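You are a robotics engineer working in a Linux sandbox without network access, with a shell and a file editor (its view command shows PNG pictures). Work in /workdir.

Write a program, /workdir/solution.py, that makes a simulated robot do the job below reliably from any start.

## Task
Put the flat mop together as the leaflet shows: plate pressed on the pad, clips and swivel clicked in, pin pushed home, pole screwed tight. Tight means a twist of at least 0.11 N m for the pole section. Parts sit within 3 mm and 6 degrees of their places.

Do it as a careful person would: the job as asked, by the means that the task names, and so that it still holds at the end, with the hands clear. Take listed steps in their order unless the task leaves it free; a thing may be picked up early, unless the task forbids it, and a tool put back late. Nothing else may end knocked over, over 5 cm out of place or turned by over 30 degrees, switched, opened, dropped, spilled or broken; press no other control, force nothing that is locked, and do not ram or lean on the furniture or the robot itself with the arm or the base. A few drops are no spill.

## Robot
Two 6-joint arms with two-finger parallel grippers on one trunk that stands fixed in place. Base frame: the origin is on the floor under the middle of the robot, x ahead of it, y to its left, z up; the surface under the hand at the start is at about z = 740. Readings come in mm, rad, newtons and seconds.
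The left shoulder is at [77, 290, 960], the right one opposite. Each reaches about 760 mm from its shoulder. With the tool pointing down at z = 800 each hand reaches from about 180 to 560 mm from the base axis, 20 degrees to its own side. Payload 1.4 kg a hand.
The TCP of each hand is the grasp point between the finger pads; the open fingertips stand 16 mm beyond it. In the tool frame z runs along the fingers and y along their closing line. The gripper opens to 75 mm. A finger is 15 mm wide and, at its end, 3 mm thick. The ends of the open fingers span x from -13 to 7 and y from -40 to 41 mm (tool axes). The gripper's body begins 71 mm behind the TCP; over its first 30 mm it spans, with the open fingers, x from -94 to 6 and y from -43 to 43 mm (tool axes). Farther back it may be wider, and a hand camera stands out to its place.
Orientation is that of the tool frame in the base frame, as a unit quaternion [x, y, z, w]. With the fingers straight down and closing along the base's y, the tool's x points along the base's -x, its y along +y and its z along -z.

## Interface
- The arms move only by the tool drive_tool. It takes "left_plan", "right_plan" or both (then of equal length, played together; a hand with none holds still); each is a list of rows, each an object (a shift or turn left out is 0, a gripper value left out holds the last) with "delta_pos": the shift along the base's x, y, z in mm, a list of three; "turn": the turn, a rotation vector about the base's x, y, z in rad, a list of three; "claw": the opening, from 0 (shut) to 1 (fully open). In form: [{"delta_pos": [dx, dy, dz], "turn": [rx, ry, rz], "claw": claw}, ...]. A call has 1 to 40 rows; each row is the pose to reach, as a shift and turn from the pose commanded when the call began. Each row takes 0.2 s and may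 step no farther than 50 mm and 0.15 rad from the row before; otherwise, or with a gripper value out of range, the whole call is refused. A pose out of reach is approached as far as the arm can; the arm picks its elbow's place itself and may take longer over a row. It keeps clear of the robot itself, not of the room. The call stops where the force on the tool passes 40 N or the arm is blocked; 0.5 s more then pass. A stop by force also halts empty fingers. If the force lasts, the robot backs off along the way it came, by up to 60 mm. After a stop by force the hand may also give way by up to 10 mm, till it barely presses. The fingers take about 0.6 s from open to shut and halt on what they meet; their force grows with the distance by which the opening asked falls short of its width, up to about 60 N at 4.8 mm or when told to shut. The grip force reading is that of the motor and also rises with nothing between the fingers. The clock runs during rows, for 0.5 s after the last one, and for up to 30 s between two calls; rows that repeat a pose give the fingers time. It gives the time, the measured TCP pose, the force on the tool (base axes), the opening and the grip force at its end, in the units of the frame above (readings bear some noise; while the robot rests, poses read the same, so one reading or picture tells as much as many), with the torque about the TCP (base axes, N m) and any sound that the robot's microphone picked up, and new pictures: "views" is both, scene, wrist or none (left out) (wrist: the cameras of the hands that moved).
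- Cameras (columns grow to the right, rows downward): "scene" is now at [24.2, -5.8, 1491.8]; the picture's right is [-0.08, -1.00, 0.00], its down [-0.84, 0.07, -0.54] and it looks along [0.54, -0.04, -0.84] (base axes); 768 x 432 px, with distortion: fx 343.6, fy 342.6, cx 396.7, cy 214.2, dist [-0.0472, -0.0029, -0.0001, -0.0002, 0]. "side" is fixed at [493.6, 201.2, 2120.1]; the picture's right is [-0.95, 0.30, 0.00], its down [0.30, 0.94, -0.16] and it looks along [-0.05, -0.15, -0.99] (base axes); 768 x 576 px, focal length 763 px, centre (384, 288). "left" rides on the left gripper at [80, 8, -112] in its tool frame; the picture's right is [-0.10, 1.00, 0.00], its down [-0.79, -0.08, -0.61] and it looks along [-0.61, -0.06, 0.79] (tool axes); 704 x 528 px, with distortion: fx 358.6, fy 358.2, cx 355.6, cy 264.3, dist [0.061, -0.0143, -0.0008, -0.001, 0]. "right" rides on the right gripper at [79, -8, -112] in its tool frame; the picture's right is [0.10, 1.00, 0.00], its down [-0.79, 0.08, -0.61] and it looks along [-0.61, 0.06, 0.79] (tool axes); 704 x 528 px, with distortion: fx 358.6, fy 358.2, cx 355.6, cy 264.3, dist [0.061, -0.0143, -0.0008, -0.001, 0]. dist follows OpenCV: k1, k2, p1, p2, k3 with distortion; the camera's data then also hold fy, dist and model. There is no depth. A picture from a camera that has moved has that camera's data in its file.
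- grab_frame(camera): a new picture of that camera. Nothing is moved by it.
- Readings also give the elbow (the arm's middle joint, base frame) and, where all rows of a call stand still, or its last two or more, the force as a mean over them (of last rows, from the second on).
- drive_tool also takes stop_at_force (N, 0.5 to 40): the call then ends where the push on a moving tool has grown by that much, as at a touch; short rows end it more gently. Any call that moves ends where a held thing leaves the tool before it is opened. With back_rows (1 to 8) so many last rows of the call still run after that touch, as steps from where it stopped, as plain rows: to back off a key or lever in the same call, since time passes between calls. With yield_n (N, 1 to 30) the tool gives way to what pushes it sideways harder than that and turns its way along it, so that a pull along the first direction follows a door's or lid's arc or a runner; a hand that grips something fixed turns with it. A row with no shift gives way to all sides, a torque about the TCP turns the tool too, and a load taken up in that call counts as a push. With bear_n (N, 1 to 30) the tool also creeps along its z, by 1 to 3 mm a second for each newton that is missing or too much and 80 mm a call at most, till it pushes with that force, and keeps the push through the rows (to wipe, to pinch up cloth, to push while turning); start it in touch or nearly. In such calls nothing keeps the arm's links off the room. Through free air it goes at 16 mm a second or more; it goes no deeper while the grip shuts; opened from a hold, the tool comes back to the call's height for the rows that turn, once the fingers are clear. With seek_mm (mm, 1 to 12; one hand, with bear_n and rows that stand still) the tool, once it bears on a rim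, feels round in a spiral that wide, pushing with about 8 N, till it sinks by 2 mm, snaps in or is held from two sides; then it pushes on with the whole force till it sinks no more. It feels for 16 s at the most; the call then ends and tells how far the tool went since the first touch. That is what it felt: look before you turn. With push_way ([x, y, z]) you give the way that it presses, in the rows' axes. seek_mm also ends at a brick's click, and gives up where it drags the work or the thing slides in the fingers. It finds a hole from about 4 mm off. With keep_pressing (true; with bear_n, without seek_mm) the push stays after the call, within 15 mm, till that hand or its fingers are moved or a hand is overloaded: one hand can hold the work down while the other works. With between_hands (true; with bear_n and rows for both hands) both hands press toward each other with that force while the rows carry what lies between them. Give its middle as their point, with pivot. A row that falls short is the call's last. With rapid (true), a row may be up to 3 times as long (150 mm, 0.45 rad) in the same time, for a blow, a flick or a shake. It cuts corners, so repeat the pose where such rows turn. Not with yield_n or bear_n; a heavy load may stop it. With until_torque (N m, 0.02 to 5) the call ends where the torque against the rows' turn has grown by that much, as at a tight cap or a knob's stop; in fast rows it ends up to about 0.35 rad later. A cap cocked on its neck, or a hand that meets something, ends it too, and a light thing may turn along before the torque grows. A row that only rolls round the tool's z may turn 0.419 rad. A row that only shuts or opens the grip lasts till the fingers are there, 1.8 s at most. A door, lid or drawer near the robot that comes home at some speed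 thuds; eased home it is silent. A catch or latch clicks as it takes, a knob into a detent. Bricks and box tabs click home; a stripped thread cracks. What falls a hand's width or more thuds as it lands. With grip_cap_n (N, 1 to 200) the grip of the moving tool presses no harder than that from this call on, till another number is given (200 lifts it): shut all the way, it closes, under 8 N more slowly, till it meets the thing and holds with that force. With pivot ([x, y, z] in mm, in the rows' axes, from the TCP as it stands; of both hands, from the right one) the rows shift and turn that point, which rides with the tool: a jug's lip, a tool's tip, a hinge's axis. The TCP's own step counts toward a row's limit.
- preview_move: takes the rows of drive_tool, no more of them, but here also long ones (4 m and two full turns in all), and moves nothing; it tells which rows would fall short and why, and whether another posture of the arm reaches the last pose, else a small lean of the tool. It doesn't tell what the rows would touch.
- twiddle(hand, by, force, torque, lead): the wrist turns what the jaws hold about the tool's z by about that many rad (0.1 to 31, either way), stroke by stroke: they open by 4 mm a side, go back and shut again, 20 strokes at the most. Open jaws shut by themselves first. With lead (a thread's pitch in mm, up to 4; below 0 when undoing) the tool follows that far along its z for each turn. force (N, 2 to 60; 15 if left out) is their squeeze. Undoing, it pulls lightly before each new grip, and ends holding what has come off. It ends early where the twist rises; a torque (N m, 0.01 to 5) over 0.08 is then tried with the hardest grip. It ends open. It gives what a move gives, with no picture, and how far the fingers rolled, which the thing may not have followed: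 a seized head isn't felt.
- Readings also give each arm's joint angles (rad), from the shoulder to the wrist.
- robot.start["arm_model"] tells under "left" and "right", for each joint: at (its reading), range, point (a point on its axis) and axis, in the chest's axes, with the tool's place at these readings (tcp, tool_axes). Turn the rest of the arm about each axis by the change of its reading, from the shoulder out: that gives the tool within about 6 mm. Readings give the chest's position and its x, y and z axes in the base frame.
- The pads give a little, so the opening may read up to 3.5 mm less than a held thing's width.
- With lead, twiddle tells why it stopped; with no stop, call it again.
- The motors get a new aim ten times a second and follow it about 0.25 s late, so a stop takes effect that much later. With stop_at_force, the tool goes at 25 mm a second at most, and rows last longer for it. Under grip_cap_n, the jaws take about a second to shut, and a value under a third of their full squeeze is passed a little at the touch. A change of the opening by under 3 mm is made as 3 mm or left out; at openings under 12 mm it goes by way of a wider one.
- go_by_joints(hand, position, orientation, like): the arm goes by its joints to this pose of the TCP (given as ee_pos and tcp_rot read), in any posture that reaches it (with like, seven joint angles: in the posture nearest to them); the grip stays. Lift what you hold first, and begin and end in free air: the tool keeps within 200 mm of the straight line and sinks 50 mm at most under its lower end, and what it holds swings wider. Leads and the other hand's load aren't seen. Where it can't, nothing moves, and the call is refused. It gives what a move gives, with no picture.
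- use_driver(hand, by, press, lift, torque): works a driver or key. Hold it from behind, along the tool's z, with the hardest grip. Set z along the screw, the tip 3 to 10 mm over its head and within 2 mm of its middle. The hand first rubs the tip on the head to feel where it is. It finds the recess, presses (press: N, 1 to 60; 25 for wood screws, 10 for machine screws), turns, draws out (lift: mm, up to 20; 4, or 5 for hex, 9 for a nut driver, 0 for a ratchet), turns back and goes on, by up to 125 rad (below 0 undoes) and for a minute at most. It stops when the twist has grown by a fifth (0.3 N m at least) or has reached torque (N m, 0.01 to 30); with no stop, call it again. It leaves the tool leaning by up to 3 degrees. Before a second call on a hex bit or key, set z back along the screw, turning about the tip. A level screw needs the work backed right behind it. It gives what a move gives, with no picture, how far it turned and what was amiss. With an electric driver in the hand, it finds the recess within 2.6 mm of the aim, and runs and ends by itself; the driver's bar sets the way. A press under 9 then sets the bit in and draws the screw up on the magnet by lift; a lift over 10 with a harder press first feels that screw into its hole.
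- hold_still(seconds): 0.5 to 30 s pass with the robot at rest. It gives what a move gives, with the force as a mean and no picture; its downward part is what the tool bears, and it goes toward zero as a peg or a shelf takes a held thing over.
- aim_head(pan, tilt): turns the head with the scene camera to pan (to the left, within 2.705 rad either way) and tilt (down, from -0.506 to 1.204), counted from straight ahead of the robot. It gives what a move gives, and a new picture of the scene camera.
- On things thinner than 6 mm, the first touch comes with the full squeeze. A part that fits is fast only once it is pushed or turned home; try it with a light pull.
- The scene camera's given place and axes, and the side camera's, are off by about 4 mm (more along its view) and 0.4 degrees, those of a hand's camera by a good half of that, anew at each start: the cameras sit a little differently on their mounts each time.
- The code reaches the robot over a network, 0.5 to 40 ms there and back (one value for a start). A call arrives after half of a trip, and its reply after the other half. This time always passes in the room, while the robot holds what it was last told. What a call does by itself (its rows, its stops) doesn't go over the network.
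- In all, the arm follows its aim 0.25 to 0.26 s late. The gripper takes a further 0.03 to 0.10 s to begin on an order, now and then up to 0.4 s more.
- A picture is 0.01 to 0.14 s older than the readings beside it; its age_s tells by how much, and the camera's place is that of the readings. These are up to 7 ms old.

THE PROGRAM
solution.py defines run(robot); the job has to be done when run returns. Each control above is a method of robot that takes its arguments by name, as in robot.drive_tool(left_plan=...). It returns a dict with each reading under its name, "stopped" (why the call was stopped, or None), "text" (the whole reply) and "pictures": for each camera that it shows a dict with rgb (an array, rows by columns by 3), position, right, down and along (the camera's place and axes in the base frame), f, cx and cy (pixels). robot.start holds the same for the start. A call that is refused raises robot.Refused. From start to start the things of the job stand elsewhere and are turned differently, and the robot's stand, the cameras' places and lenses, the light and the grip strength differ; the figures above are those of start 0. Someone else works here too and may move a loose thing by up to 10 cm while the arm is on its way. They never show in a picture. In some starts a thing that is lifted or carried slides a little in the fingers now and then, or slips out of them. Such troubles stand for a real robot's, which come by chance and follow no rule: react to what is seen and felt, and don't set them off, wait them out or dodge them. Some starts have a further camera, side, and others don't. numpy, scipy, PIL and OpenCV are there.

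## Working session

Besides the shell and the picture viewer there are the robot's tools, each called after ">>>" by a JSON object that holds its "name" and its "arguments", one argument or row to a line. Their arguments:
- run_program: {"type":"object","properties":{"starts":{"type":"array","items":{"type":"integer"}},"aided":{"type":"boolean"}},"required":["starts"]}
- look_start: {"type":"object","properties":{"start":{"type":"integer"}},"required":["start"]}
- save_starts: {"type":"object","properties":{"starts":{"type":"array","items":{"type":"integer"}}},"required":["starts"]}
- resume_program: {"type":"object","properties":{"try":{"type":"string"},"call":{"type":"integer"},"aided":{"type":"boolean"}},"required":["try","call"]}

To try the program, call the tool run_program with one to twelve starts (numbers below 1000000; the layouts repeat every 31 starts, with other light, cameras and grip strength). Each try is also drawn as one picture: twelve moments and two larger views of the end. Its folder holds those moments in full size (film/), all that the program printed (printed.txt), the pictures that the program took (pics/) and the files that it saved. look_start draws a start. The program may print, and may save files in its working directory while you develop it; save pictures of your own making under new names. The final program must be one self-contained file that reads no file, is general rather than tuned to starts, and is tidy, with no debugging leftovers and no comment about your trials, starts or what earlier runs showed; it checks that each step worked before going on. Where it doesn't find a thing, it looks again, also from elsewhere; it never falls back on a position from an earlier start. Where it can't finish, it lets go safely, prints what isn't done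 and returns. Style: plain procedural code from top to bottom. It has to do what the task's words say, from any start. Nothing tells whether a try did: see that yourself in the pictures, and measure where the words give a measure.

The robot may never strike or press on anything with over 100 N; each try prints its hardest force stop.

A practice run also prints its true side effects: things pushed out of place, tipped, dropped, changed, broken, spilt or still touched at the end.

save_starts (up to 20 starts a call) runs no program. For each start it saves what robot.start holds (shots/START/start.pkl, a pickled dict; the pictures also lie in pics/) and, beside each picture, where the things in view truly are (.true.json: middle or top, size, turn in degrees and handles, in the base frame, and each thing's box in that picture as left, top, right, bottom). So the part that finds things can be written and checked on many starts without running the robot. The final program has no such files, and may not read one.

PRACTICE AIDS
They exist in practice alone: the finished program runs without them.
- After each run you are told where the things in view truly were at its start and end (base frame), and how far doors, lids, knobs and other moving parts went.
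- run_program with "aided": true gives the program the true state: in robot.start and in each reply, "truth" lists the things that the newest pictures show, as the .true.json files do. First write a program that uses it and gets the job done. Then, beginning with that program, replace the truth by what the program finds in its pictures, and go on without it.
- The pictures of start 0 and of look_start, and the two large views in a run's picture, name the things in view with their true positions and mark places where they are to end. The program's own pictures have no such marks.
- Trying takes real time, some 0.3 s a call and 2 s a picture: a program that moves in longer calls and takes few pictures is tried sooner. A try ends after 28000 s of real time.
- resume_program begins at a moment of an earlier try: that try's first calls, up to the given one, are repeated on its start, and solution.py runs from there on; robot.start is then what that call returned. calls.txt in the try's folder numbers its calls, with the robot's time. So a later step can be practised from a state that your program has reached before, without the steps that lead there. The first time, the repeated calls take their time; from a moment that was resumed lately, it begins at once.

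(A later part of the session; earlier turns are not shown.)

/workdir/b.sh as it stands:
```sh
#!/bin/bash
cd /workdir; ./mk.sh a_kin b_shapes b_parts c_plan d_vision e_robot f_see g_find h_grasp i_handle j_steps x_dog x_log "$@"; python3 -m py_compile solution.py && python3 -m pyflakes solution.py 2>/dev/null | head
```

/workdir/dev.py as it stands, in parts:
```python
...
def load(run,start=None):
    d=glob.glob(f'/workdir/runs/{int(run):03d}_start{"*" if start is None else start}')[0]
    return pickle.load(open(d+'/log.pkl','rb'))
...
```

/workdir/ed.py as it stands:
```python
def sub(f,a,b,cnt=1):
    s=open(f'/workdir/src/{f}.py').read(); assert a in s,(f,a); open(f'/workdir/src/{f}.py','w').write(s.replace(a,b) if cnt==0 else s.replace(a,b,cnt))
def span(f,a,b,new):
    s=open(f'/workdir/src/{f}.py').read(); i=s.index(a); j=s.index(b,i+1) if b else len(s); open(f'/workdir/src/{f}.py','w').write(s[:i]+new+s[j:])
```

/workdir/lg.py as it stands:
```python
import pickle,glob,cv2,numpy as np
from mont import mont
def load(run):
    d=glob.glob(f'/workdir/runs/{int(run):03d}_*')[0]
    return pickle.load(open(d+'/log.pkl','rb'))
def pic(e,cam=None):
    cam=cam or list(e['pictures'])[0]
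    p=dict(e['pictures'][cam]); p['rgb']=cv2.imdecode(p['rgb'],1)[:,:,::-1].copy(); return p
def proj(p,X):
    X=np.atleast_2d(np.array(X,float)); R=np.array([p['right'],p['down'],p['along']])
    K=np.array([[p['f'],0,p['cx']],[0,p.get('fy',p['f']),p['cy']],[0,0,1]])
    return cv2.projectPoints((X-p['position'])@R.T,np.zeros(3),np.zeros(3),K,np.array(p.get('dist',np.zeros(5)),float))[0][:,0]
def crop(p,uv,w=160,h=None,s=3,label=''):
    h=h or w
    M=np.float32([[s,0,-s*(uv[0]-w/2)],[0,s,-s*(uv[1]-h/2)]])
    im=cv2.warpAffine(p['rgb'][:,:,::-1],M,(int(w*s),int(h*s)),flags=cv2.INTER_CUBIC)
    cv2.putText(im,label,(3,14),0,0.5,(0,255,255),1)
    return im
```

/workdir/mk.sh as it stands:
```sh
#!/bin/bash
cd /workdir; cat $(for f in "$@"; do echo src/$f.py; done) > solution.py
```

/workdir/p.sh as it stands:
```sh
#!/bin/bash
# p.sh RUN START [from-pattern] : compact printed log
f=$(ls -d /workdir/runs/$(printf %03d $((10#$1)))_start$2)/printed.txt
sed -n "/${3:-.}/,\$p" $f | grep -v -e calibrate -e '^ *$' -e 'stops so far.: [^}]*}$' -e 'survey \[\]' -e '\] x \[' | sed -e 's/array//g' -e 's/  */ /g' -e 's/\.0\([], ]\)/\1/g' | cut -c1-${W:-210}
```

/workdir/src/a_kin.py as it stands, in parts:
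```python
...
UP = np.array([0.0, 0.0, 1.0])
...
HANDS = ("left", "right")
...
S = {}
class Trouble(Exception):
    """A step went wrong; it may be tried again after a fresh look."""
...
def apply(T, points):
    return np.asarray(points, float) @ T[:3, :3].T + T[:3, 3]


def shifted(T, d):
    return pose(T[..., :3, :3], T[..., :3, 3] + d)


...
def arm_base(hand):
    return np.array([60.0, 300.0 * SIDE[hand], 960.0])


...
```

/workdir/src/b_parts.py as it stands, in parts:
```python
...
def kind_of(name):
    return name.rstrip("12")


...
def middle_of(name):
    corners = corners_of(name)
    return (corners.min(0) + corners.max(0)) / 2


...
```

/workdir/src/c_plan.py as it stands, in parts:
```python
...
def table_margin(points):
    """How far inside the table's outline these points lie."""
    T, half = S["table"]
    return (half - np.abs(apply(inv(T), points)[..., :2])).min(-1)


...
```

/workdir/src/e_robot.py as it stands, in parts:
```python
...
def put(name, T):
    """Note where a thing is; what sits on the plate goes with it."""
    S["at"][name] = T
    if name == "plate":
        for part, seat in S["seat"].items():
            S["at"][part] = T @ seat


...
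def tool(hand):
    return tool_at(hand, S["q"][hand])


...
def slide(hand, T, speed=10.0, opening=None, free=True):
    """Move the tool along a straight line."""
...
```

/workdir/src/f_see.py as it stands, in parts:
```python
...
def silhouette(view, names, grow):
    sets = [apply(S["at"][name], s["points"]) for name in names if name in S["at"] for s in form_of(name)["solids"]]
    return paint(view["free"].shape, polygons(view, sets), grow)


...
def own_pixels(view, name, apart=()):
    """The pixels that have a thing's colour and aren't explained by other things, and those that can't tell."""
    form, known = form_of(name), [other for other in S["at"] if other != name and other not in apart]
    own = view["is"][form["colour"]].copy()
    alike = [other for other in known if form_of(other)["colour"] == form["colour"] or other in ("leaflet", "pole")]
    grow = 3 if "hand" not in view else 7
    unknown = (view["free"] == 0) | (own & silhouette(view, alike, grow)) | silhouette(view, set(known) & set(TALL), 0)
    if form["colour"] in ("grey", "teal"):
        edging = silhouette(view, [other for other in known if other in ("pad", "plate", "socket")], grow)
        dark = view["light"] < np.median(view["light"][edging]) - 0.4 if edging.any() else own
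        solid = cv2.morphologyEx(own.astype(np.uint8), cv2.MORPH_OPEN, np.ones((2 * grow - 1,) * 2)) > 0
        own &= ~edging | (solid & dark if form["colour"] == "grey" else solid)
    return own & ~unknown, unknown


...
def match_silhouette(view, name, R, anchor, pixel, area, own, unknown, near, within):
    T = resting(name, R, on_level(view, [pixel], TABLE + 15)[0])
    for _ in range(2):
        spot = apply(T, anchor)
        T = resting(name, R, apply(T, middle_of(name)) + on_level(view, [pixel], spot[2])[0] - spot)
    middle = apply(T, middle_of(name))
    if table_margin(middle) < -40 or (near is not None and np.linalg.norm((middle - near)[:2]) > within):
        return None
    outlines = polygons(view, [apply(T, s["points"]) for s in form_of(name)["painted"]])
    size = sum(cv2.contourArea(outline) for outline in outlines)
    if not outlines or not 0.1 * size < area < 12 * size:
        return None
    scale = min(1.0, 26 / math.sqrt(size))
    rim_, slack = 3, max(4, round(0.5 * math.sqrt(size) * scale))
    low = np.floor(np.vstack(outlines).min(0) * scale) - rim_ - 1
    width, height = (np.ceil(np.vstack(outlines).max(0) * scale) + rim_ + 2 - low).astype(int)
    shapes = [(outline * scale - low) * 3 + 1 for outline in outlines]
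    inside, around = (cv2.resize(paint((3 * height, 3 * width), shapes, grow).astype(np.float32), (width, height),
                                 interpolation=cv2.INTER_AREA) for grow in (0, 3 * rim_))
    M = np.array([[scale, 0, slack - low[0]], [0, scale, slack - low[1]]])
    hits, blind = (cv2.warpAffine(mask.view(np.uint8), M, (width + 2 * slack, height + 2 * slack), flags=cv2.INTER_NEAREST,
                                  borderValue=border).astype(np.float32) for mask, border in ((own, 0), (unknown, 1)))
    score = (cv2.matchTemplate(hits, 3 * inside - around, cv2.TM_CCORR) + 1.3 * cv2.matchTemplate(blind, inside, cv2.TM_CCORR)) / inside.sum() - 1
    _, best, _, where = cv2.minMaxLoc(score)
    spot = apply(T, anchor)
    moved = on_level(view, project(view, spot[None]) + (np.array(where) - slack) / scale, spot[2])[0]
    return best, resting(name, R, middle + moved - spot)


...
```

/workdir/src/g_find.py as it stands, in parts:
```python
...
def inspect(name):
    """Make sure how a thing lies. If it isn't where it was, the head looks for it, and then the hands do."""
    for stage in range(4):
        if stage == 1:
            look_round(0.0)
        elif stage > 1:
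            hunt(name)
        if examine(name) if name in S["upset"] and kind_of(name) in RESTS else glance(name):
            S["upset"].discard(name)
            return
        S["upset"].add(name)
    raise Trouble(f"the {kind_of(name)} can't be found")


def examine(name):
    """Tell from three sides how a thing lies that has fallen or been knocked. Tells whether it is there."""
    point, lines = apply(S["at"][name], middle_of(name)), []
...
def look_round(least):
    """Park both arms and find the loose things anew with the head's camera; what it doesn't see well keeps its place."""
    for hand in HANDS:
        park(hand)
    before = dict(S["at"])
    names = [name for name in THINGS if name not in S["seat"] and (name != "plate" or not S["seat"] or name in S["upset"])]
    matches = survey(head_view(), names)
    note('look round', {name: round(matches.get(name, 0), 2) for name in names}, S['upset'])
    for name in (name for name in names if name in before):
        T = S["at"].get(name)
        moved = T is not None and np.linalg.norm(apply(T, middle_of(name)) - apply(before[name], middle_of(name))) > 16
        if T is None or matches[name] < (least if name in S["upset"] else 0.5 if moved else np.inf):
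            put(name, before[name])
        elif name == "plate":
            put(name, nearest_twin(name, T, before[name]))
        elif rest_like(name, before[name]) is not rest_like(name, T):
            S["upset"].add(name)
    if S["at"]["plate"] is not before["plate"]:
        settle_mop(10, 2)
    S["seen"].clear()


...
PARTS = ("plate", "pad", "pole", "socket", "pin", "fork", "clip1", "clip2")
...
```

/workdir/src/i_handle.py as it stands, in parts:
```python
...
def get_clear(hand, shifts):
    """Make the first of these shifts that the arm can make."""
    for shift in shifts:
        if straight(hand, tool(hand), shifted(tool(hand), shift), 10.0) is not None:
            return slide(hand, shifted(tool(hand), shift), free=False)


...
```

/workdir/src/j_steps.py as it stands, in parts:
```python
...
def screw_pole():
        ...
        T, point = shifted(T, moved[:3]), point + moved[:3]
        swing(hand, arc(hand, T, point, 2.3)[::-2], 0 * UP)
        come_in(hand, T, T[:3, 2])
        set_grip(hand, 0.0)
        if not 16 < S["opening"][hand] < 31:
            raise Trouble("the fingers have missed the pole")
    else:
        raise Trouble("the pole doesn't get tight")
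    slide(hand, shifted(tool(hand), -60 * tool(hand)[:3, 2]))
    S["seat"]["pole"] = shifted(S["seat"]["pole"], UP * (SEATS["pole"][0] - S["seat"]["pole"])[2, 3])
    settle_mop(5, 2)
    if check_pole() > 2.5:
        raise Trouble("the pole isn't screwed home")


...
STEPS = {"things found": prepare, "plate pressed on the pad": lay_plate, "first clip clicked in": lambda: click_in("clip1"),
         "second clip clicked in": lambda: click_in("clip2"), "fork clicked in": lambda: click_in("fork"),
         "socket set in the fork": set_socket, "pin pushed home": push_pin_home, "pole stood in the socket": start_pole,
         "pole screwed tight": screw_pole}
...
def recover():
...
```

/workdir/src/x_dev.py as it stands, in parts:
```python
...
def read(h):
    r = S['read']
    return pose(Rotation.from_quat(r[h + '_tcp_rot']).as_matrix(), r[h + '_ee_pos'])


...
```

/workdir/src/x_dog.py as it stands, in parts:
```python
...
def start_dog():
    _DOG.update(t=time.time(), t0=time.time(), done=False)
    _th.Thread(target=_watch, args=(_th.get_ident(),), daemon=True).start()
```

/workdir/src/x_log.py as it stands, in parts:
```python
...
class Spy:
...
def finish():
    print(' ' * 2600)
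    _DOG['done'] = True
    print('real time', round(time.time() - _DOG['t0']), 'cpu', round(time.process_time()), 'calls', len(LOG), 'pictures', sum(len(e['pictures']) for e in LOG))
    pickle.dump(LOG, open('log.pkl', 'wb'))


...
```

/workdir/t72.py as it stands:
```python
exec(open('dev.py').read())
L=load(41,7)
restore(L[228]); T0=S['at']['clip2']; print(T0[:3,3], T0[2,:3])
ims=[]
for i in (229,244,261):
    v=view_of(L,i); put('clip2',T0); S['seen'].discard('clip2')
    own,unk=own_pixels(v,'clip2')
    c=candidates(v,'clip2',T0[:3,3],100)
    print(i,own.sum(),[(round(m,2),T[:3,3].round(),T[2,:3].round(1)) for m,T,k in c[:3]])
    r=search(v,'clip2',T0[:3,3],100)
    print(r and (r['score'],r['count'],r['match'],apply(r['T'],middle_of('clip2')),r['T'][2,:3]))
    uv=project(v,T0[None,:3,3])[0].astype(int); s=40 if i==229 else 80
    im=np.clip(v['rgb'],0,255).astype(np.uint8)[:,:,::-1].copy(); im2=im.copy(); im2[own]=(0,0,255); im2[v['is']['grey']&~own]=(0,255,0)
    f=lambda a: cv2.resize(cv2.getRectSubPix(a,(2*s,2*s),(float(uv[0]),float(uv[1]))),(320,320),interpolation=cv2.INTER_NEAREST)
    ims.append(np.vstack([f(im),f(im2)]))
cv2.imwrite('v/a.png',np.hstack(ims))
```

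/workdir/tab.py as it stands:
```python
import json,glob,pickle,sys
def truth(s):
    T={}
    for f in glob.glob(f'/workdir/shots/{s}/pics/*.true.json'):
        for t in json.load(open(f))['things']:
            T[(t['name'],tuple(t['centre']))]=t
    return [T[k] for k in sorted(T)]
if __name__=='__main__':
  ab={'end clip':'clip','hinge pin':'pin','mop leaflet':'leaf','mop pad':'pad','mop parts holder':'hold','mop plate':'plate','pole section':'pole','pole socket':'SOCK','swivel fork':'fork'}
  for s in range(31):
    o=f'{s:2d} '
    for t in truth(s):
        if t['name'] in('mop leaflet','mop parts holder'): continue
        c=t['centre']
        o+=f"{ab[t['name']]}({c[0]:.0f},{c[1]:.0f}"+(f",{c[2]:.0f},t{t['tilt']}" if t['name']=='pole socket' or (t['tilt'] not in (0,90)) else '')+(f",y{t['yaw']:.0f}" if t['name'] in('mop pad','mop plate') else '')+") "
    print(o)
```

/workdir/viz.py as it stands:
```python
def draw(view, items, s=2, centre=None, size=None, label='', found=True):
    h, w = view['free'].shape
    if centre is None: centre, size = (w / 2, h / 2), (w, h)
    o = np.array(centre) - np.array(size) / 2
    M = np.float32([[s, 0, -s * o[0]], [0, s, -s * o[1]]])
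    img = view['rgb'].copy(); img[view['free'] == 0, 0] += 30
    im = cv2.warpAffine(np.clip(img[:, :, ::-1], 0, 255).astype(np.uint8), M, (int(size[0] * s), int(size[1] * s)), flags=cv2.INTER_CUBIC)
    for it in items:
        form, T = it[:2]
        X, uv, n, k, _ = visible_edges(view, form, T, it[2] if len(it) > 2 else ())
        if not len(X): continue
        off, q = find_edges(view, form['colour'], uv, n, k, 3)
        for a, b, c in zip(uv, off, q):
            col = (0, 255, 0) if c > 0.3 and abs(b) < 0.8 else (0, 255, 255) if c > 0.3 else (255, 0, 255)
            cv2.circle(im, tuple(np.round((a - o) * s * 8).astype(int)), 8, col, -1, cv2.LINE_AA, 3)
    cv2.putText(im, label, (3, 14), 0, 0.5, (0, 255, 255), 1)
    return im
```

```bash
cd /workdir && cp -r src src_bak6 && cat > e1.py <<'EOF'
from ed import *
sub('f_see', '''        dark = view["light"] < np.median(view["light"][edging]) - 0.4 if edging.any() else own
        solid = cv2.morphologyEx(own.astype(np.uint8), cv2.MORPH_OPEN, np.ones((2 * grow - 1,) * 2)) > 0
        own &= ~edging | (solid & dark if form["colour"] == "grey" else solid)
''', '''        bare_pad = silhouette(view, {"pad"} & set(known), grow) & ~silhouette(view, {"plate"} & set(known), 0)
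        solid = cv2.morphologyEx(own.astype(np.uint8), cv2.MORPH_OPEN, np.ones((2 * grow - 1,) * 2)) > 0
        if form["colour"] == "grey" and bare_pad.any():
            solid &= ~bare_pad | (view["light"] < np.median(view["light"][bare_pad]) - 0.4)
        own &= ~edging | solid
''')
EOF
PYTHONPATH=. python3 e1.py && python3 t72.py 2>&1 | tail -12; cat dev.py; cat src/x_log.py; cat res.py
```

```text
[480.39 170.22 759.71] [0. 0. 1.]
229 67700 [(0.62, array([474., 169., 766.]), array([-0.9,  0. ,  0.5])), (0.57, array([478., 172., 760.]), array([0., 0., 1.])), (0.56, array([472., 165., 773.]), array([-1.,  0.,  0.]))]
(0.7553818830365543, 79.3150977188382, 0.5669974088668823, array([476.23, 170.01, 770.27]), array([0., 0., 1.]))
244 28312 [(0.63, array([470., 166., 766.]), array([-0.9,  0. ,  0.5])), (0.59, array([475., 163., 766.]), array([-0.9,  0. ,  0.5])), (0.51, array([468., 170., 766.]), array([-0.9,  0. ,  0.5]))]
(0.8381573694170896, 72.9196911392868, 0.48310959339141846, array([469.83, 169.89, 777.88]), array([-0.21,  0.15,  0.97]))
261 4112 [(0.77, array([480., 172., 760.]), array([0., 0., 1.])), (0.73, array([483., 182., 766.]), array([-0.9,  0. ,  0.5])), (0.73, array([479., 174., 760.]), array([0., 0., 1.]))]
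(0.9478537832498771, 63.50620347774177, 0.7277371883392334, array([478.04, 171.84, 772.71]), array([-0.31,  0.11,  0.94]))
import sys,pickle,glob
for f in ('a_kin','b_shapes','b_parts','c_plan','d_vision','e_robot','f_see','g_find','h_grasp','x_dog','x_log'):
    exec(open(f'/workdir/src/{f}.py').read())
from lg import pic,crop
from mont import mont
exec(open('/workdir/viz.py').read())
def load(run,start=None):
    d=glob.glob(f'/workdir/runs/{int(run):03d}_start{"*" if start is None else start}')[0]
    return pickle.load(open(d+'/log.pkl','rb'))
def restore(e):
    S.clear(); S.update(pickle.loads(pickle.dumps(e['S']))); take_readings(e)
def view_of(L,i,cam=None):
    e=L[i]; restore(e); cam=cam or list(e['pictures'])[0]
    v=make_view(pic(e,cam))
    if cam!='scene': v=dict(v,T=tool(cam)@S['mount'][cam],hand=cam)
    hide_robot(v,cam); v=balance(v,cam)
    return dict(v,reach=5) if cam=='scene' else v
def note(*a): print(*a)
def rectify(v,T,z,x0,x1,y0,y1,s=4,grid=10):
    xs,ys=np.meshgrid(np.arange(x0,x1,1/s),np.arange(y1,y0,-1/s))
    uv=project(v,apply(T,np.column_stack([xs.ravel(),ys.ravel(),np.full(xs.size,z)]))).reshape(*xs.shape,2).astype(np.float32)
    im=np.clip(cv2.remap(v['rgb'],uv,None,cv2.INTER_CUBIC)[:,:,::-1]*1.2,0,255).astype(np.uint8).copy()
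    for x in np.arange(math.ceil(x0/grid)*grid,x1,grid):
        for y in np.arange(math.ceil(y0/grid)*grid,y1,grid): cv2.circle(im,(round((x-x0)*s),round((y1-y)*s)),1,(0,0,255),-1)
    return im
def show(L,i,names,s=2,size=(230,200),label=None,after=True):
    v=view_of(L,i); at=L[i+1]['S']['at'] if after and i+1<len(L) else S['at']
    c=project(v,apply(at[names[0]],middle_of(names[0]))[None])[0]
    c=np.clip(c,np.array(size)/2,np.array(v['free'].shape[::-1])-np.array(size)/2)
    return draw(v,[(form_of(n),at[n]) for n in names],s,c,size,label or str(i))


# ---- development logging
import pickle
LOG = []
np.set_printoptions(precision=2, suppress=True, linewidth=170)


class Spy:
    def __init__(self, robot):
        self.robot = robot; self.start = robot.start; self.Refused = robot.Refused
        self.keep('start', {}, robot.start); LOG[0]['offset'] = globals().get('OFFSET', 0)

    def keep(self, name, kw, r):
        e = {k: v for k, v in r.items() if k not in ('pictures', 'text')}
        e['pictures'] = {c: dict(p, rgb=cv2.imencode('.jpg', p['rgb'][:, :, ::-1], [cv2.IMWRITE_JPEG_QUALITY, 97, cv2.IMWRITE_JPEG_SAMPLING_FACTOR, cv2.IMWRITE_JPEG_SAMPLING_FACTOR_444])[1]) for c, p in r.get('pictures', {}).items()}
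        e['call'] = name; e['kw'] = kw
        e['S'] = pickle.loads(pickle.dumps({k: v for k, v in S.items() if k not in ('robot', 'views', 'overview')}))
        LOG.append(e)

    def __getattr__(self, name):
        def f(**kw):
            _DOG['in_call'] = True
            try: r = getattr(self.robot, name)(**kw)
            finally: _DOG.update(in_call=False, t=time.time())
            self.keep(name, kw, r)
            extra = {k: v for k, v in r.items() if k not in self.start and k not in ('stopped', 'text', 'taken', 'pictures', 'truth') and 'allow a turn' not in k and 'mean force' not in k and 'stops so far' not in k and 'stopped in' not in k and 'is in reach' not in k}
            if extra or r.get('stopped'): note('REPLY', name, r.get('stopped'), extra)
            return r
        return f


np.set_printoptions(legacy='1.25')


def note(*a):
    t = [e['time'] for e in LOG if 'time' in e]
    print(f'[{len(LOG) - 1 + LOG[0]["offset"]} t={t[-1]:.0f}]', *a, flush=True)


def finish():
    print(' ' * 2600)
    _DOG['done'] = True
    print('real time', round(time.time() - _DOG['t0']), 'cpu', round(time.process_time()), 'calls', len(LOG), 'pictures', sum(len(e['pictures']) for e in LOG))
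    pickle.dump(LOG, open('log.pkl', 'wb'))


def truth_things(r):
    names = {'mop pad': 'pad', 'mop plate': 'plate', 'pole socket': 'socket', 'hinge pin': 'pin', 'end clip': 'clip', 'swivel fork': 'fork', 'pole section': 'pole', 'mop parts holder': 'holder', 'mop leaflet': 'leaflet'}
    out = {}
    for t in r['truth']:
        n = names[t['name']]; R = spin(2, math.radians(t['yaw']))
        mid = {'pin': (0, 5.5, 0)}.get(n, (0, 0, t['size'][2] / 2))
        if n == 'fork' and t['tilt'] > 45: R = R @ spin(0, math.pi / 2)
        if n == 'clip': n += '2' if 'clip1' in out else '1'
        out[n] = pose(R, np.array(t['centre']) - R @ mid)
    return out


def truly(*names):
    r = [e for e in LOG if e.get('truth')]
    return ' '.join(f"<{t['name'].split()[-1]} {t['centre']} {t['yaw']} {t['tilt']}>" for t in r[-1]['truth'] if any(n in t['name'] for n in names)) if r else ''


def D(d):
    return np.asarray(d) * (1, 1, 1, 57.3, 57.3, 57.3)


def resume_state(robot):
    import base64, zlib
    S.clear(); S.update(pickle.loads(zlib.decompress(base64.b64decode(STATE)))); S.setdefault('upset', set()); S['robot'] = robot; take_readings(robot.start)
import sys,pickle,glob,base64,zlib,subprocess
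run,start,call,main=sys.argv[1:5]
L=pickle.load(open(glob.glob(f'/workdir/runs/{int(run):03d}_start{start}')[0]+'/log.pkl','rb'))
off=L[0].get('offset',0)
st=L[int(call)-off+1]['S']
subprocess.run(['./b.sh',main])
s=open('solution.py').read()
open('solution.py','w').write(s+f'\nSTATE = {base64.b64encode(zlib.compress(pickle.dumps(st)))!r}\nOFFSET = {call}\n')
```

```bash
cd /workdir && cat src/h_grasp.py
```

```text
# ---------------------------------------------------------------- choosing grasps
# A pinch is a point of a part for the fingertips, a closing line, the width there, and its cost for the
# last move and for carrying. A grasp is a pinch with the tool turned somehow about the closing line.

ROUND = [spin(2, a) @ EX for a in np.arange(0, math.pi - 0.01, math.pi / 12)]
PINCHES = {
    "plate": [((0, 0, z), axis, width, cost, cost) for z, cost in ((21, 0), (22.5, 0.3), (24, 0.7)) for axis, width in ((EX, 48.6), (EY, 40.6))],
    "clip": [((0, 0, z), axis, width, cost + more, cost + more) for z, cost in ((18, 0), (19.5, 0.3), (21, 0.7), (14, 0.2), (11, 0.5))
             for axis, width, more in ((EX, 26, 0), (EY, 62, 0.8))] + [((0, 0, -2), EY, 44, 9, 0.6)],
    "fork": [((0, 0, 35), EY, 26, 0, 0), ((0, 0, 24), EX, 34, 0.6, 0.6), ((0, 0, 17), EX, 34, 9, 0.1)]
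    + [((0, y, z), EX, 34, 9, 0.3) for y in (-4, 4) for z in (15, 20)],
    "socket": [((0, 0, z), axis, 29, cost + 2.5 * axis[1] ** 2, cost) for z, cost in ((57, 0), (68, 0.4)) for axis in ROUND],
    "pin": [((0, -12, 0) + side * lift, np.cross(EY, side), 16, cost, cost) for side in (UP, -UP, EX, -EX)
            for lift, cost in ((1, 0.4), (2.5, 0), (4.5, 0.5))],
    "pole": [((0, 0, 170), axis, 21.6, 0, 0) for axis in ROUND],
}
IDEAL_TILT = {"plate": 0.1, "clip": 0.0, "fork": 0.1, "socket": 0.5, "pin": 0.6, "pole": 1.08}
STANDOFF, SPARE, RELAY = 45.0, 22.0, 1.5
# Where the mop is to lie: across the left arm's reach for the clips, and then nearly end on, so that the hands can face each other.
ACROSS, END_ON = (pose(spin(2, turn), (x, y, TABLE + PAD_TOP)) for x, y, turn in ((385, 60, 0.95), (375, 15, 0.35)))


def grasp_table(kind):
    rows = [(pose(frame(np.cross(axis, (0, 0, 1) if abs(axis[2]) < 0.5 else EY), s * np.asarray(axis)) @ spin(1, a), point)
             @ pose(None, (0, 0, -7)), width, last, carry)
            for point, axis, width, last, carry in PINCHES[kind] for s in (1, -1)
            for a in np.radians(np.arange(0, 360, 10 if kind in ("socket", "pole") else 5))]
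    rows = [row for row in rows if kind != "pole" or abs(row[0][2, 2]) < 0.55]
    return dict(zip(("T", "width", "last", "carry"), map(np.array, zip(*rows))))


GRASPS = {kind: grasp_table(kind) for kind in PINCHES}


def open_for(width):
    return min(75.0, width + SPARE)


def floor_under(name, place):
    """The table's height as the cameras have it round a part: no higher than the part's lowest point."""
    return max(TABLE - 5, min(TABLE, place[2, 3] - foot_of(name, place[:3, :3])))


def grasp_costs(hand, name, place, among, depth=None):
    """What it costs to have these grasps on a part at this place (inf where they can't be had or left).

    With a depth, the place is a seat that the part is pushed into from so far.
    """
    table, cost = GRASPS[kind_of(name)], np.full(len(GRASPS[kind_of(name)]["T"]), np.inf)
    way = way_in(name, place) if depth else -UP
    index = np.flatnonzero(among)
    T = place @ table["T"][index]
    index, T = index[T[:, 2, 2] < 0.1], T[T[:, 2, 2] < 0.1]
    q, ok = joints_for(hand, T, 0.07)
    index, T, q = index[ok], T[ok], q[ok]
    back, ok = joints_for(hand, shifted(T, -STANDOFF * T[:, :3, 2]), 0.02)
    ok &= joints_for(hand, shifted(T, -(depth or STANDOFF) * way), 0.02)[1]
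    before, floor = dict(S["at"]), floor_under(name, place)
    put(name, place)
    for width in np.unique(table["width"][index[ok]]):
        some = np.flatnonzero(ok & (table["width"][index] == width))
        for postures, opening, skip in ((q, open_for(width), ()), (q, width, (name,)), ((2 * q + back) / 3, open_for(width), ()),
                                        (back, open_for(width), ())):
            if len(some):
                some = some[clearance(hand, postures[some], opening, None, skip, floor, OTHER[hand] not in S["busy"]) > 1.0]
        margin = np.minimum(q[some] - Q_LOW, Q_HIGH - q[some])
        cost[index[some]] = 2 * np.exp(-margin / 0.15).sum(1) + 12 * np.maximum(0, 1.2 - q[some, 2]) ** 2 + 0.1 * np.abs(q[some, 5])
        if depth and kind_of(name) == "clip" and len(some):
            cost[index[some]] += np.maximum(0, 3 - clearance(hand, q[some], width, None, (name,), floor, True))
        if depth and name not in ("socket", "pole"):
            cost[index[some]] += 1.2 * np.maximum(0, softness(hand, q[some], way) - 3.2)
        if depth and name == "pole":
            cost[index[some]] += np.maximum(0, 2.1 - stroke_of(hand, T[some], place[:3, 3])) * 4
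    S["at"] = before
    return cost


def orbit(T, point, angles):
    """Tool poses turned clockwise, as seen from above, about the upright line through a point."""
    return pose(None, point) @ pose(spin(2, -np.asarray(angles))) @ pose(None, -point) @ T[..., None, :, :]


def stroke_of(hand, T, point):
    """How far the tool can go clockwise round a point from these poses."""
    return 0.1 * np.cumprod(joints_for(hand, orbit(T, point, np.arange(0.1, 3.0, 0.1)), 0.1)[1], -1).sum(-1)


def way_in(name, place):
    return place[:3, 1] if name == "pin" else -UP


def tool_tilts(name, place):
    return np.arccos(np.clip(-(place @ GRASPS[kind_of(name)]["T"])[:, 2, 2], -1, 1))


def goal_costs(name, goals, depth):
    """For each hand and grasp: what the rest of the way costs, and the place to go to next."""
    table, onward = GRASPS[kind_of(name)], {}
    for hand in HANDS:
        costs = np.array([grasp_costs(hand, name, goal, table["last"] < 5, depth) + table["last"]
                          + 3 * np.abs(tool_tilts(name, goal) - IDEAL_TILT[kind_of(name)]) for goal in goals])
        onward[hand] = costs.min(0), np.array(goals)[costs.argmin(0)]
    return onward


def free_spots(name, count=7):
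    """Places on the table, well apart from each other, where a part may be set down for a while."""
    grid = np.array([(x, y, TABLE + 12) for x in range(230, 560, 20) for y in range(-480, 481, 20)], float)
    things = obstacles((name,))[1:]
    room = gaps(grid[:, None], np.zeros(1), things, 130.0)
    cost = 3 * np.maximum(0, 1 - room / 110) + np.abs(grid[:, 0] - 350) / 200 + np.abs(np.abs(grid[:, 1]) - 230) / 400
    cost += 4 * np.maximum(0, 1 - table_margin(grid) / 140) + S["rng"].uniform(0, 0.2, len(grid))
    cost[(room < 45) | (table_margin(grid) < 45) | kept_free(grid)] = np.inf
    spots = []
    for _ in range(count):
        if np.isfinite(cost.min()):
            spots.append((grid[cost.argmin()], cost.min()))
            cost[np.linalg.norm(grid - spots[-1][0], axis=1) < 110] = np.inf
    return spots


def mop_room_cost(places, skip):
    """How tight it would be for the plate at these places (inf where there is no room)."""
    grid = np.array([(x, y, 3) for x in np.linspace(-170, 170, 12) for y in (-52, 0, 52)])
    points = grid @ places[:, :3, :3].transpose(0, 2, 1) + places[:, None, :3, 3]
    room, margin = gaps(points, np.full(len(grid), 6.0), obstacles(skip), 70.0), table_margin(points).min(1)
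    return np.where((room > 12) & (margin > -20), 6 * (1 - room / 70) ** 2 + np.maximum(0, 1 - margin / 20) ** 2, np.inf)


def plate_places(headings, cost_at):
    """Places where there is room to lay the plate down, the best first, and their costs."""
    places = np.array([pose(spin(2, a), (x, y, plate_height())) for x in range(240, 600, 20) for y in range(-300, 301, 30) for a in headings])
    cost = mop_room_cost(places, ("plate",)) + cost_at(places[:, :3, 3])
    order = np.argsort(cost)[:np.isfinite(cost).sum()]
    return places[order], cost[order]


def kept_free(points):
    """Which points lie where the mop is to be put together."""
    return np.any([(np.abs(apply(inv(bench), points)[:, :2]) < (240, 105)).all(1) for bench in (ACROSS, END_ON)], 0)


def handling_costs(hand, name, place, among):
    return grasp_costs(hand, name, place, among) + np.maximum(0, tool_tilts(name, place) - 0.5) * (name != "pole")


def relay_places(name, rests):
    """Places where a part may be set down for a while, with their costs."""
    if name == "plate":
        places, cost = plate_places(np.arange(0, 2 * math.pi, math.pi / 6),
                                    lambda points: np.abs(points[:, 0] - 380) / 100 + S["rng"].uniform(0, 8, len(points)))
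        return zip(places[:70], cost)
    turns = [spin(2, yaw) @ R for R in rests for yaw in np.arange(0, 2 * math.pi, math.pi / (2 if name == "socket" and R[2, 2] > 0.9 else 6))]
    return [(resting(name, R, point), cost) for point, cost in free_spots(name) for R in turns]


def by_relay(name, onward, rests, wanted):
    """The costs of the wanted grasps if the part is set down on a free spot and taken anew for the way onward."""
    carry = GRASPS[kind_of(name)]["carry"]
    result = {hand: (np.full(len(carry), np.inf), np.tile(np.eye(4), (len(carry), 1, 1))) for hand in HANDS}
    for place, spot_cost in relay_places(name, rests):
        from_above = tool_tilts(name, place) < 1.2
        then = min((cost + carry + handling_costs(hand, name, place, cost < cost[from_above].min(initial=np.inf) + 3)).min()
                   for hand, (cost, _) in onward.items()) if onward else 0.0
        for hand in HANDS:
            cost, places = result[hand]
            least = then + 0.5 * spot_cost + RELAY
            total = least + handling_costs(hand, name, place, wanted[hand] & (least < cost))
            places[total < cost] = place
            np.minimum(cost, total, out=cost)
    return result


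def cheapest(here, onward):
    return min((((here[hand] + cost).min(), hand, (here[hand] + cost).argmin(), places[(here[hand] + cost).argmin()])
                for hand, (cost, places) in onward.items()), key=lambda choice: choice[0])


def pick_costs(name):
    carry = GRASPS[kind_of(name)]["carry"]
    here = {hand: handling_costs(hand, name, S["at"][name], np.isfinite(carry)) + carry for hand in HANDS}
    least = min(cost.min() for cost in here.values())
    return here, {hand: cost < least + 5 for hand, cost in here.items()}


def plan(name, goals, depth=STANDOFF):
    """How to take a part next: (hand, grasp, where to, whether that is its goal)."""
    (here, good), at_goal = pick_costs(name), goal_costs(name, goals, depth)
    ideal = min(cost.min() for cost, _ in at_goal.values())
    if not np.isfinite(ideal):
        raise Trouble(f"the place of the {kind_of(name)} is out of reach")
    direct = best = cheapest(here, at_goal)
    standing, onward = [spin(0, QUARTER * (name == "pole"))], at_goal
    lying = [T[:3, :3] for R in rests_of(name) if abs(R[2, 2]) < 0.1 and name not in ("pin", "pole") for T in twins(name, pose(R))]
    levels = [standing, lying or standing, [S["at"][name][:3, :3]]] if name != "plate" else [standing]
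    first = min(cost.min() for cost in here.values()) + RELAY + (12 if name == "plate" else 1)
    for last, rests, bad in zip([None, *levels], levels, (first, 12, 25)):
        if best[0] > ideal + bad and any(wanted.any() for wanted in good.values()):
            if last:
                further = by_relay(name, onward, last, dict.fromkeys(HANDS, np.ones(len(here["left"]), bool)))
                onward = {hand: (np.minimum(onward[hand][0], further[hand][0]), None) for hand in HANDS}
            best = min(best, cheapest(here, by_relay(name, onward, rests, good)), key=lambda choice: choice[0])
    if not np.isfinite(best[0]):
        raise Trouble(f"the {kind_of(name)} can't be taken as it lies")
    return *best[1:], best is direct
```

```bash
cd /workdir && cat > e1.py <<'EOF'
from ed import *
sub('h_grasp', "for lift, cost in ((1, 0.4), (2.5, 0), (4.5, 0.5))],", "for lift, cost in ((1, 0.4), (2.5, 0), (4.5, 0.5), (6.5, 1.6))],")
sub('f_see', '''    if table_margin(middle) < -40 or (near is not None and np.linalg.norm((middle - near)[:2]) > within):
        return None
''', '''    out_of_reach = name in PARTS and min(np.linalg.norm((middle - arm_base(hand))[:2]) for hand in HANDS) > 740
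    if out_of_reach or table_margin(middle) < -40 or (near is not None and np.linalg.norm((middle - near)[:2]) > within):
        return None
''')
sub('g_find', '''    for stage in range(4):
        if stage == 1:''', '''    last = S["at"][name]
    for stage in range(4):
        if stage == 1:''')
sub('g_find', '''        S["upset"].add(name)
    raise Trouble(f"the {kind_of(name)} can't be found")


def examine''', '''        S["upset"].add(name)
        put(name, last)
    raise Trouble(f"the {kind_of(name)} can't be found")


def examine''')
sub('g_find', '''        moved = T is not None and np.linalg.norm(apply(T, middle_of(name)) - apply(before[name], middle_of(name))) > 16
        if T is None or matches[name] < (least if name in S["upset"] else 0.5 if moved else np.inf):
''', '''        moved = 0 if T is None else np.linalg.norm(apply(T, middle_of(name)) - apply(before[name], middle_of(name)))
        if T is None or matches[name] < (least + 0.25 * (moved > 200) if name in S["upset"] else 0.5 if moved > 16 else np.inf):
''')
sub('j_steps', '''    slide(hand, shifted(tool(hand), -60 * tool(hand)[:3, 2]))
''', '''    get_clear(hand, [rise * UP - back * tool(hand)[:3, 2] for back in (60, 42) for rise in (0, 25, -25, 50)])
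''')
EOF
PYTHONPATH=. python3 e1.py && ./b.sh m1 && python3 tab.py | head -40; python3 - <<'EOF'
exec(open('/workdir/dev.py').read())
import json
mx=0
for f in glob.glob('/workdir/shots/*/pics/*scene*.true.json')[:200]:
    d=json.load(open(f)); th=d if isinstance(d,list) else d.get('things',d)
    for t in th:
        if 'leaflet' in t['name'] or 'holder' in t['name']: continue
        c=np.array(t['centre']); r=min(np.linalg.norm((c-arm_base(h))[:2]) for h in HANDS); mx=max(mx,r)
print(mx)
EOF
```

```text
 0 clip(396,226) clip(539,362) pin(327,-330) pad(515,-30,y-90) plate(352,-10,y-82) pole(508,-353) SOCK(485,-92,791,t0) fork(476,206) 
 1 clip(269,143) clip(501,179) pin(233,-350) pad(452,-125,y-95) plate(252,-83,y-85) pole(325,-470) SOCK(311,-317,782,t0) fork(353,156) 
 2 clip(303,447) clip(559,294) pin(349,-328) pad(504,46,y103) plate(335,-13,y-89) pole(449,-341) SOCK(453,-73,782,t0) fork(436,327) 
 3 clip(265,194) clip(335,376) pin(524,-323) pad(422,-52,y-99) plate(242,-43,y-97) pole(341,-396) SOCK(438,-520,782,t0) fork(455,202) 
 4 clip(257,358) clip(315,411) pin(219,-156) pad(432,26,y93) plate(265,102,y-92) pole(442,-287) SOCK(292,-196,782,t0) fork(467,267) 
 5 clip(479,292) clip(573,246) pin(633,-11) pad(503,24,y-89) plate(364,4,y-89) pole(510,-315) SOCK(501,37,791,t0) fork(363,303) 
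 6 clip(326,300) clip(343,146) pin(295,-503) pad(510,-115,y-98) plate(314,-120,y-84) pole(475,-440) SOCK(464,-161,791,t0) fork(486,183) 
 7 clip(348,302) clip(484,413) pin(350,-240) pad(523,58,y-83) plate(334,76,y-90) pole(499,-265) SOCK(617,-258,782,t0) fork(462,308) 
 8 clip(408,342) clip(444,261) pin(484,-367) pad(646,-30,y104) plate(443,-7,y-77) pole(609,-401) SOCK(393,-232,782,t0) fork(594,200) 
 9 clip(326,311) clip(430,413) pin(292,-197) pad(522,16,y106) plate(304,90,y-86) pole(530,-352) SOCK(432,-22,782,t0) fork(575,314) 
10 clip(306,364) clip(380,285) pin(278,-290) pad(534,151,y-91) plate(352,-35,y86) pole(561,-235) SOCK(623,-247,782,t0) fork(504,410) 
11 clip(271,63) clip(528,52) pin(398,-549) pad(394,-91,y-90) plate(243,-152,y-92) pole(429,-450) SOCK(352,-86,791,t0) fork(397,213) 
12 clip(348,321) clip(497,478) pin(327,-307) pad(452,75,y-95) plate(289,-3,y-87) pole(510,-300) SOCK(346,-9,763,t66) fork(459,321) 
13 clip(257,278) clip(443,195) pin(314,-385) pad(401,-52,y-90) plate(245,-15,y78) pole(442,-468) SOCK(337,-328,782,t0) fork(401,316) 
14 clip(184,-76) clip(339,324) pin(541,-473) pad(419,-19,y-98) plate(266,-88,y-88) pole(389,-356) SOCK(303,-349,782,t0) fork(256,138) 
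15 clip(367,319) clip(630,106) pin(316,-485) pad(476,-134,y-94) plate(326,-98,y-91) pole(477,-453) SOCK(545,-496,782,t0) fork(387,184) 
16 clip(470,317) clip(568,335) pin(519,-392) pad(516,50,y91) plate(373,33,y-85) pole(494,-304) SOCK(602,-177,782,t0) fork(462,447) 
17 clip(408,92) clip(509,234) pin(403,-373) pad(538,-150,y78) plate(340,-124,y-90) pole(591,-480) SOCK(568,-244,791,t0) fork(489,124) 
18 clip(389,372) clip(556,155) pin(199,-183) pad(447,-55,y-91) plate(259,154,y81) pole(498,-380) SOCK(233,-343,782,t0) fork(394,174) 
19 clip(263,431) clip(534,0) pin(320,-246) pad(418,35,y-91) plate(283,-30,y-93) pole(489,-354) SOCK(439,29,791,t0) fork(423,343) 
20 clip(523,94) clip(698,159) pin(409,-426) pad(489,-146,y-84) plate(340,-106,y-91) pole(603,-469) SOCK(443,-493,782,t0) fork(593,102) 
21 clip(304,349) clip(449,140) pin(313,-362) pad(478,-74,y-91) plate(324,5,y-87) pole(525,-404) SOCK(397,-360,782,t0) fork(553,162) 
22 clip(388,227) clip(481,342) pin(379,-284) pad(586,-11,y-91) plate(412,-39,y-83) pole(661,-393) SOCK(422,-359,782,t0) fork(517,254) 
23 clip(300,336) clip(352,238) pin(254,-94) pad(415,20,y-90) plate(219,121,y-86) pole(412,-296) SOCK(512,-67,782,t0) fork(393,343) 
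24 clip(308,422) clip(434,292) pin(352,-261) pad(486,38,y73) plate(295,-40,y92) pole(482,-313) SOCK(521,57,791,t0) fork(584,307) 
25 clip(462,348) clip(555,290) pin(461,-210) pad(534,64,y-85) plate(359,179,y-87) pole(569,-315) SOCK(462,-283,782,t0) fork(677,419) 
26 clip(252,204) clip(340,308) pin(292,-342) pad(415,-30,y-90) plate(263,-109,y-84) pole(464,-388) SOCK(372,-81,791,t0) fork(566,-69) 
27 clip(333,390) clip(415,393) pin(462,-218) pad(552,-5,y-86) plate(334,150,y87) pole(620,-350) SOCK(353,-254,782,t0) fork(501,370) 
28 clip(264,373) clip(448,228) pin(556,-331) pad(419,-40,y-88) plate(275,24,y-85) pole(327,-355) SOCK(415,-455,782,t0) fork(460,350) 
29 clip(270,205) clip(393,367) pin(507,-401) pad(511,93,y-87) plate(373,97,y-92) pole(441,-285) SOCK(238,-189,782,t0) fork(509,326) 
30 clip(254,516) clip(382,343) pin(376,-196) pad(427,101,y89) plate(261,31,y-84) pole(515,-278) SOCK(189,-199,782,t0) fork(240,352) 
653.3949800847876
```

```bash
cd /workdir && sed -i 's/for hand in HANDS) > 740/for hand in HANDS) > 770/' src/f_see.py && W=160 ./p.sh 41 7 | grep "STEP\|TROUBLE" | head -12; cat > src/r1.py <<'EOF'


_run = run


def run(robot):
    start_dog(); robot = Spy(robot)
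    def first():
        for k in list(STEPS)[5:]: del STEPS[k]
        recover()
    globals().update(begin=resume_state, clear_the_view=first)
    try:
        _run(robot)
    finally:
        finish()
EOF
W=200 ./p.sh 41 7 | awk -F'[[ ]' '$2>=214 && $2<232' | head -20
```

```text
[2 t=7] STEP things found
[17 t=43] STEP plate pressed on the pad
[30 t=72] TROUBLE stopped in row 4 (left hand): the held thing left the tool; the commanded pose is now the measured one
[37 t=82] STEP plate pressed on the pad
[166 t=296] STEP first clip clicked in
[196 t=338] STEP second clip clicked in
[222 t=383] TROUBLE stopped in row 7 (left hand): the held thing left the tool; the commanded pose is now the measured one
[229 t=392] STEP second clip clicked in
[236 t=414] TROUBLE the clip can't be taken as it lies
[242 t=423] STEP second clip clicked in
[282 t=525] TROUBLE the clip can't be found
[288 t=534] STEP second clip clicked in
[214 t=366] load clip2 0.96 43 [-0.01 0.12 0.19 -0.25 0.33 0.02]
[214 t=366] route 785 15 100 2
[216 t=370] load clip2 0.93 42 [ 0.28 0.04 -0.44 0.07 -0.32 -0.03]
[219 t=373] seat clip2 0.97 0.83 [ 0.83 -0.42 18.64 -0.08 -0.08 0.07] <plate [399, 55, 761] -126 0> <clip [319, -54, 764] -126 0> <clip [479, 164, 782] 54 0>
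[220 t=377] stroke 0 [-2.15 0.36 12.23]
[221 t=381] stroke 1 [ 0.42 -1.05 12.31]
[222 t=383] REPLY drive_tool stopped in row 7 (left hand): the held thing left the tool; the commanded pose is now the measured one {}
[222 t=383] TROUBLE stopped in row 7 (left hand): the held thing left the tool; the commanded pose is now the measured one
[227 t=391] adrift [ 0.63 0.15 0.17 -0.39 0.26 0.1 ]
[228 t=392] afresh [ 0.37 0.12 0.18 -0.14 0.3 0.1 ]
[229 t=392] look round {'leaflet': 0.93, 'holder': 0.51, 'pole': 0.63, 'socket': 0.63, 'pin': 0.73, 'fork': 0.8, 'clip2': 0.4} {'clip2'}
[229 t=392] STEP second clip clicked in
```

```bash
cd /workdir && python3 res.py 41 7 228 r1 && tail -c 200 solution.py
```

```text
V0dhz+mIP+DH6nHhPs5Act41wEm4nbpRy59MsLE1MWl2VQ7Pw9YVnzHtkI7HC1wKJ32kWPpl5+vxPLaStpp2b/e9oB/zGBFqLGvR3AsHuMSAor2U6vXLyPzD+d7Tj53ylnJ6Wc3PVxLCE1Mzc3Dg43Or/fnZuFCQ/GFz613zb1RYs9Vv3P7+zTTI='
OFFSET = 228
```

>>> {"name": "resume_program", "arguments": {
  "try": "041_start7",
  "call": 228,
  "aided": true
}}

```text
start 7: the program ran to its end; ended at 647 s after 138 calls; force stops 0; side effects: none; picture: runs/042_start7/film.png
truly, at the start (base frame, mm): mop pad middle [523.0, 58.0, 744.0], turned -83.0 degrees; mop plate middle [334.0, 76.0, 752.0], turned -90.0 degrees; pole socket middle [617.0, -258.0, 782.0], turned 143.0 degrees; hinge pin middle [350.0, -240.0, 748.0], turned 124.0 degrees; end clip middle [348.0, 302.0, 751.0], turned -155.0 degrees; end clip middle [484.0, 413.0, 751.0], turned 116.0 degrees; swivel fork middle [462.0, 308.0, 753.0], turned -179.0 degrees; pole section middle [499.0, -265.0, 885.0], turned -68.0 degrees; mop parts holder middle [484.0, -228.0, 758.0], turned -68.0 degrees
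truly, at the end (base frame, mm): mop pad middle [434.0, 7.0, 744.0], turned -160.0 degrees; mop plate middle [433.0, 9.0, 761.0], turned -161.0 degrees; pole socket middle [617.0, -258.0, 782.0], turned 143.0 degrees; hinge pin middle [350.0, -240.0, 748.0], turned 124.0 degrees; end clip middle [306.0, -36.0, 764.0], turned -161.0 degrees; end clip middle [560.0, 54.0, 764.0], turned 19.0 degrees; swivel fork middle [433.0, 9.0, 778.0], turned -161.0 degrees; pole section middle [499.0, -265.0, 885.0], turned -68.0 degrees
                                                                                                                                                                                                                                                                                                                                                                                                                                                                                                                                                                                                                                                                                                                                                                                                                                                                                                                                                                                                                                                                                                                                                                                                                                                                                                                                                                                                                                                                                                                                                                                                                                                                                                                                                                                                                                                                                                                                           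                                                                                                                                                                                                                                                                                                                                                                                                                                                                                                                                                                                                             
real time 292 cpu 18 calls 139 pictures 42
```

```bash
cd /workdir && W=200 ./p.sh 42 7 | grep -v "route\|adrift\|afresh\|stroke" | head -60; ./b.sh m1
```

```text
[229 t=392] look round {'leaflet': 0.93, 'holder': 0.53, 'pole': 0.6, 'socket': 0.59, 'pin': 0.72, 'fork': 0.77, 'clip2': 0.62} {'clip2'}
[229 t=392] STEP second clip clicked in
[235 t=403] examine clip2 3 (0.82, 0.9, ([-0.34, 0.1 , 0.94]), ([477.4 , 172.86, 770.69])) <clip [319, -54, 764] -126 0> <clip [478, 167, 771] 55 20>
[239 t=413] plan plate left final 48.6 tilts [5. 5.] [385. -20. 749.]
[244 t=423] at grasp [-0.68 -0.11 -0.01 -0. 0.03 -0.1 ]
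[247 t=425] load plate 0.74 192 [-0.54 -0.4 0.04 0.12 -0.22 0.04]
[247 t=425] bench [385. -20. 749.] 63.025357464390545 4.5017733180941555
[249 t=427] load plate 0.68 184 [-0.03 -0.04 0.02 0. 0.01 -0. ]
[250 t=431] set down plate [-0.49 -0.75 -0.21 -0.26 -0.06 -0.12]
[256 t=446] plan clip2 left final 26 tilts [21.61 15. ] [445.91 99.93 752.7 ]
[259 t=458] spot clip2 (0.97, 61, 0.64, ([-28.46, -69.15, -5.87, 13.49, -13.57, 7.2 ]))
[262 t=462] spot clip2 (0.96, 80, 0.78, ([-0.42, -0.22, 0.99, 0.62, -1.48, 0.98]))
[262 t=462] plan clip2 left final 26 tilts [0.36 0. ] [445.91 99.93 752.7 ]
[264 t=464] spot clip2 (0.93, 78, 9, ([ 1.46, 0.76, -0.9 , -0. , 0.13, 0.36]))
[266 t=468] spot clip2 (0.96, 81, 9, ([-1.18, -1.72, -0.56, -0.02, 0.13, -0.46]))
[267 t=471] at grasp [-0.04 0.44 -0.73 0.07 0.01 0.02]
[270 t=474] load clip2 0.98 38 [-0.18 0.24 -0.07 0.01 0.34 0.04]
[272 t=476] load clip2 0.89 35 [-0.06 -0.03 -0.01 0.05 0.47 0.07]
[275 t=479] seat clip2 0.89 0.79 [-0.65 0.44 20.25 -0.58 0.01 0.56] <plate [383, -25, 761] -117 0> <clip [321, -145, 764] -117 0> <clip [444, 94, 783] 63 1>
[281 t=501] went on [0.01 0.25 2.42]
[282 t=501] seat clip2 0.96 0.76 [ 0.3 0.37 1.92 0.92 -0.12 -0.12] <plate [383, -25, 761] -117 0> <clip [321, -145, 764] -117 0> <clip [445, 95, 765] 63 0>
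[282 t=501] insert clip2 0 1.9 0.5 [0. 0.1 3.5]
[284 t=503] press 6 [ 0.2 -0.8 6.8] []
[286 t=504] press 11 [-0.4 0.1 11.5] []
[288 t=506] press 15 [-0.3 -0.2 14.5] []
[290 t=507] REPLY drive_tool None {'heard': 'snap'}
[290 t=507] press 19 [-0.8 1.1 19.7] ['snap']
[294 t=512] STEP fork clicked in
[297 t=522] plan plate left final 48.6 tilts [10. 10.] [435. 15. 749.]
[304 t=544] at grasp [0.29 1. 0.53 0.15 0.36 0.11]
[307 t=546] load plate 0.75 189 [-1.15 -0.38 0.56 0.03 -0.34 -0.13]
[307 t=546] bench [435. 15. 749.] 20.05352282957881 1.8239156736819466
[309 t=549] load plate 0.7 177 [-0.02 -0.11 0.1 -0.2 0.01 -0.07]
[310 t=553] set down plate [-1.18 -0.86 -0.73 -0.05 0.21 -0.01]
[317 t=561] spot fork (0.87, 95, 0.83, ([-2.39, 2.37, -0.07, 0.22, -0.04, 0.59]))
[317 t=561] plan fork left relay 34 tilts [39.79 50. ] [390. 260. 740.]
[319 t=568] spot fork (0.84, 110, 9, ([ 0.53, -1.36, -0.64, 0.03, 0.74, -0. ]))
[321 t=571] spot fork (0.93, 96, 9, ([-0.74, -1.88, 0.93, 0.19, 1.03, -0.35]))
[322 t=575] at grasp [ 1.14 0.88 0.76 0.32 -0.12 -0.2 ]
[325 t=577] load fork 0.91 46 [-0.45 0.27 0.43 0.32 -1.5 0.16]
[327 t=582] load fork 0.78 41 [ 1.68 -0.21 1.45 0.28 0.49 0.02]
[328 t=586] set down fork [-0.31 0.58 0.66 0.41 -0.44 -0.16]
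[331 t=589] spot fork (0.72, 98, 9, ([ 0.66, -0.18, 0.81, 0.17, -0.26, 1.61]))
[331 t=589] plan fork left final 26 tilts [10.15 10. ] [434.95 15.34 752.5 ]
[333 t=594] spot fork (0.82, 105, 9, ([-0.6 , 0.38, -1. , -0.26, -0.09, -1.55]))
[335 t=597] spot fork (0.81, 110, 9, ([-0.09, 0.99, 0.52, 0.28, -0.27, 0.34]))
[336 t=601] at grasp [-1.93 0.15 -0.58 0.02 0.36 -0.1 ]
[339 t=604] load fork 0.81 63 [-1.16 -0.38 0.76 0.44 -1.63 -0.44]
[341 t=607] load fork 0.76 55 [ 0.37 0.16 -0.69 -0.19 0.94 -0.03]
[344 t=611] seat fork 0.71 0.87 [-0.84 -1.97 32.01 0.14 -0.13 0.03] <plate [433, 9, 761] -161 0> <fork [433, 11, 810] -161 1>
[348 t=625] went on [ 0.3 0.12 13.71]
[349 t=625] seat fork 0.69 0.84 [-0.07 -0.09 13.11 -0.63 -0.02 -0.1 ] <plate [433, 9, 761] -161 0> <fork [433, 8, 792] -161 1>
[350 t=628] went on [-0.09 0.19 0. ]
[351 t=628] seat fork 0.63 0.86 [-0.51 -0.12 -0.05 -1.06 -0.18 -0.04] <plate [433, 9, 761] -161 0> <fork [433, 8, 779] -161 1>
[351 t=628] insert fork 0 -0 0.5 [ 0.2 -1. 2.9]
[353 t=630] press 6 [ 0.2 -0.3 6.8] []
[355 t=632] press 11 [ 1. -0.8 13.3] []
[357 t=633] REPLY drive_tool None {'heard': 'snap'}
[357 t=633] press 15 [-2.7 2. 15.1] ['snap']
The mop is put together.
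```

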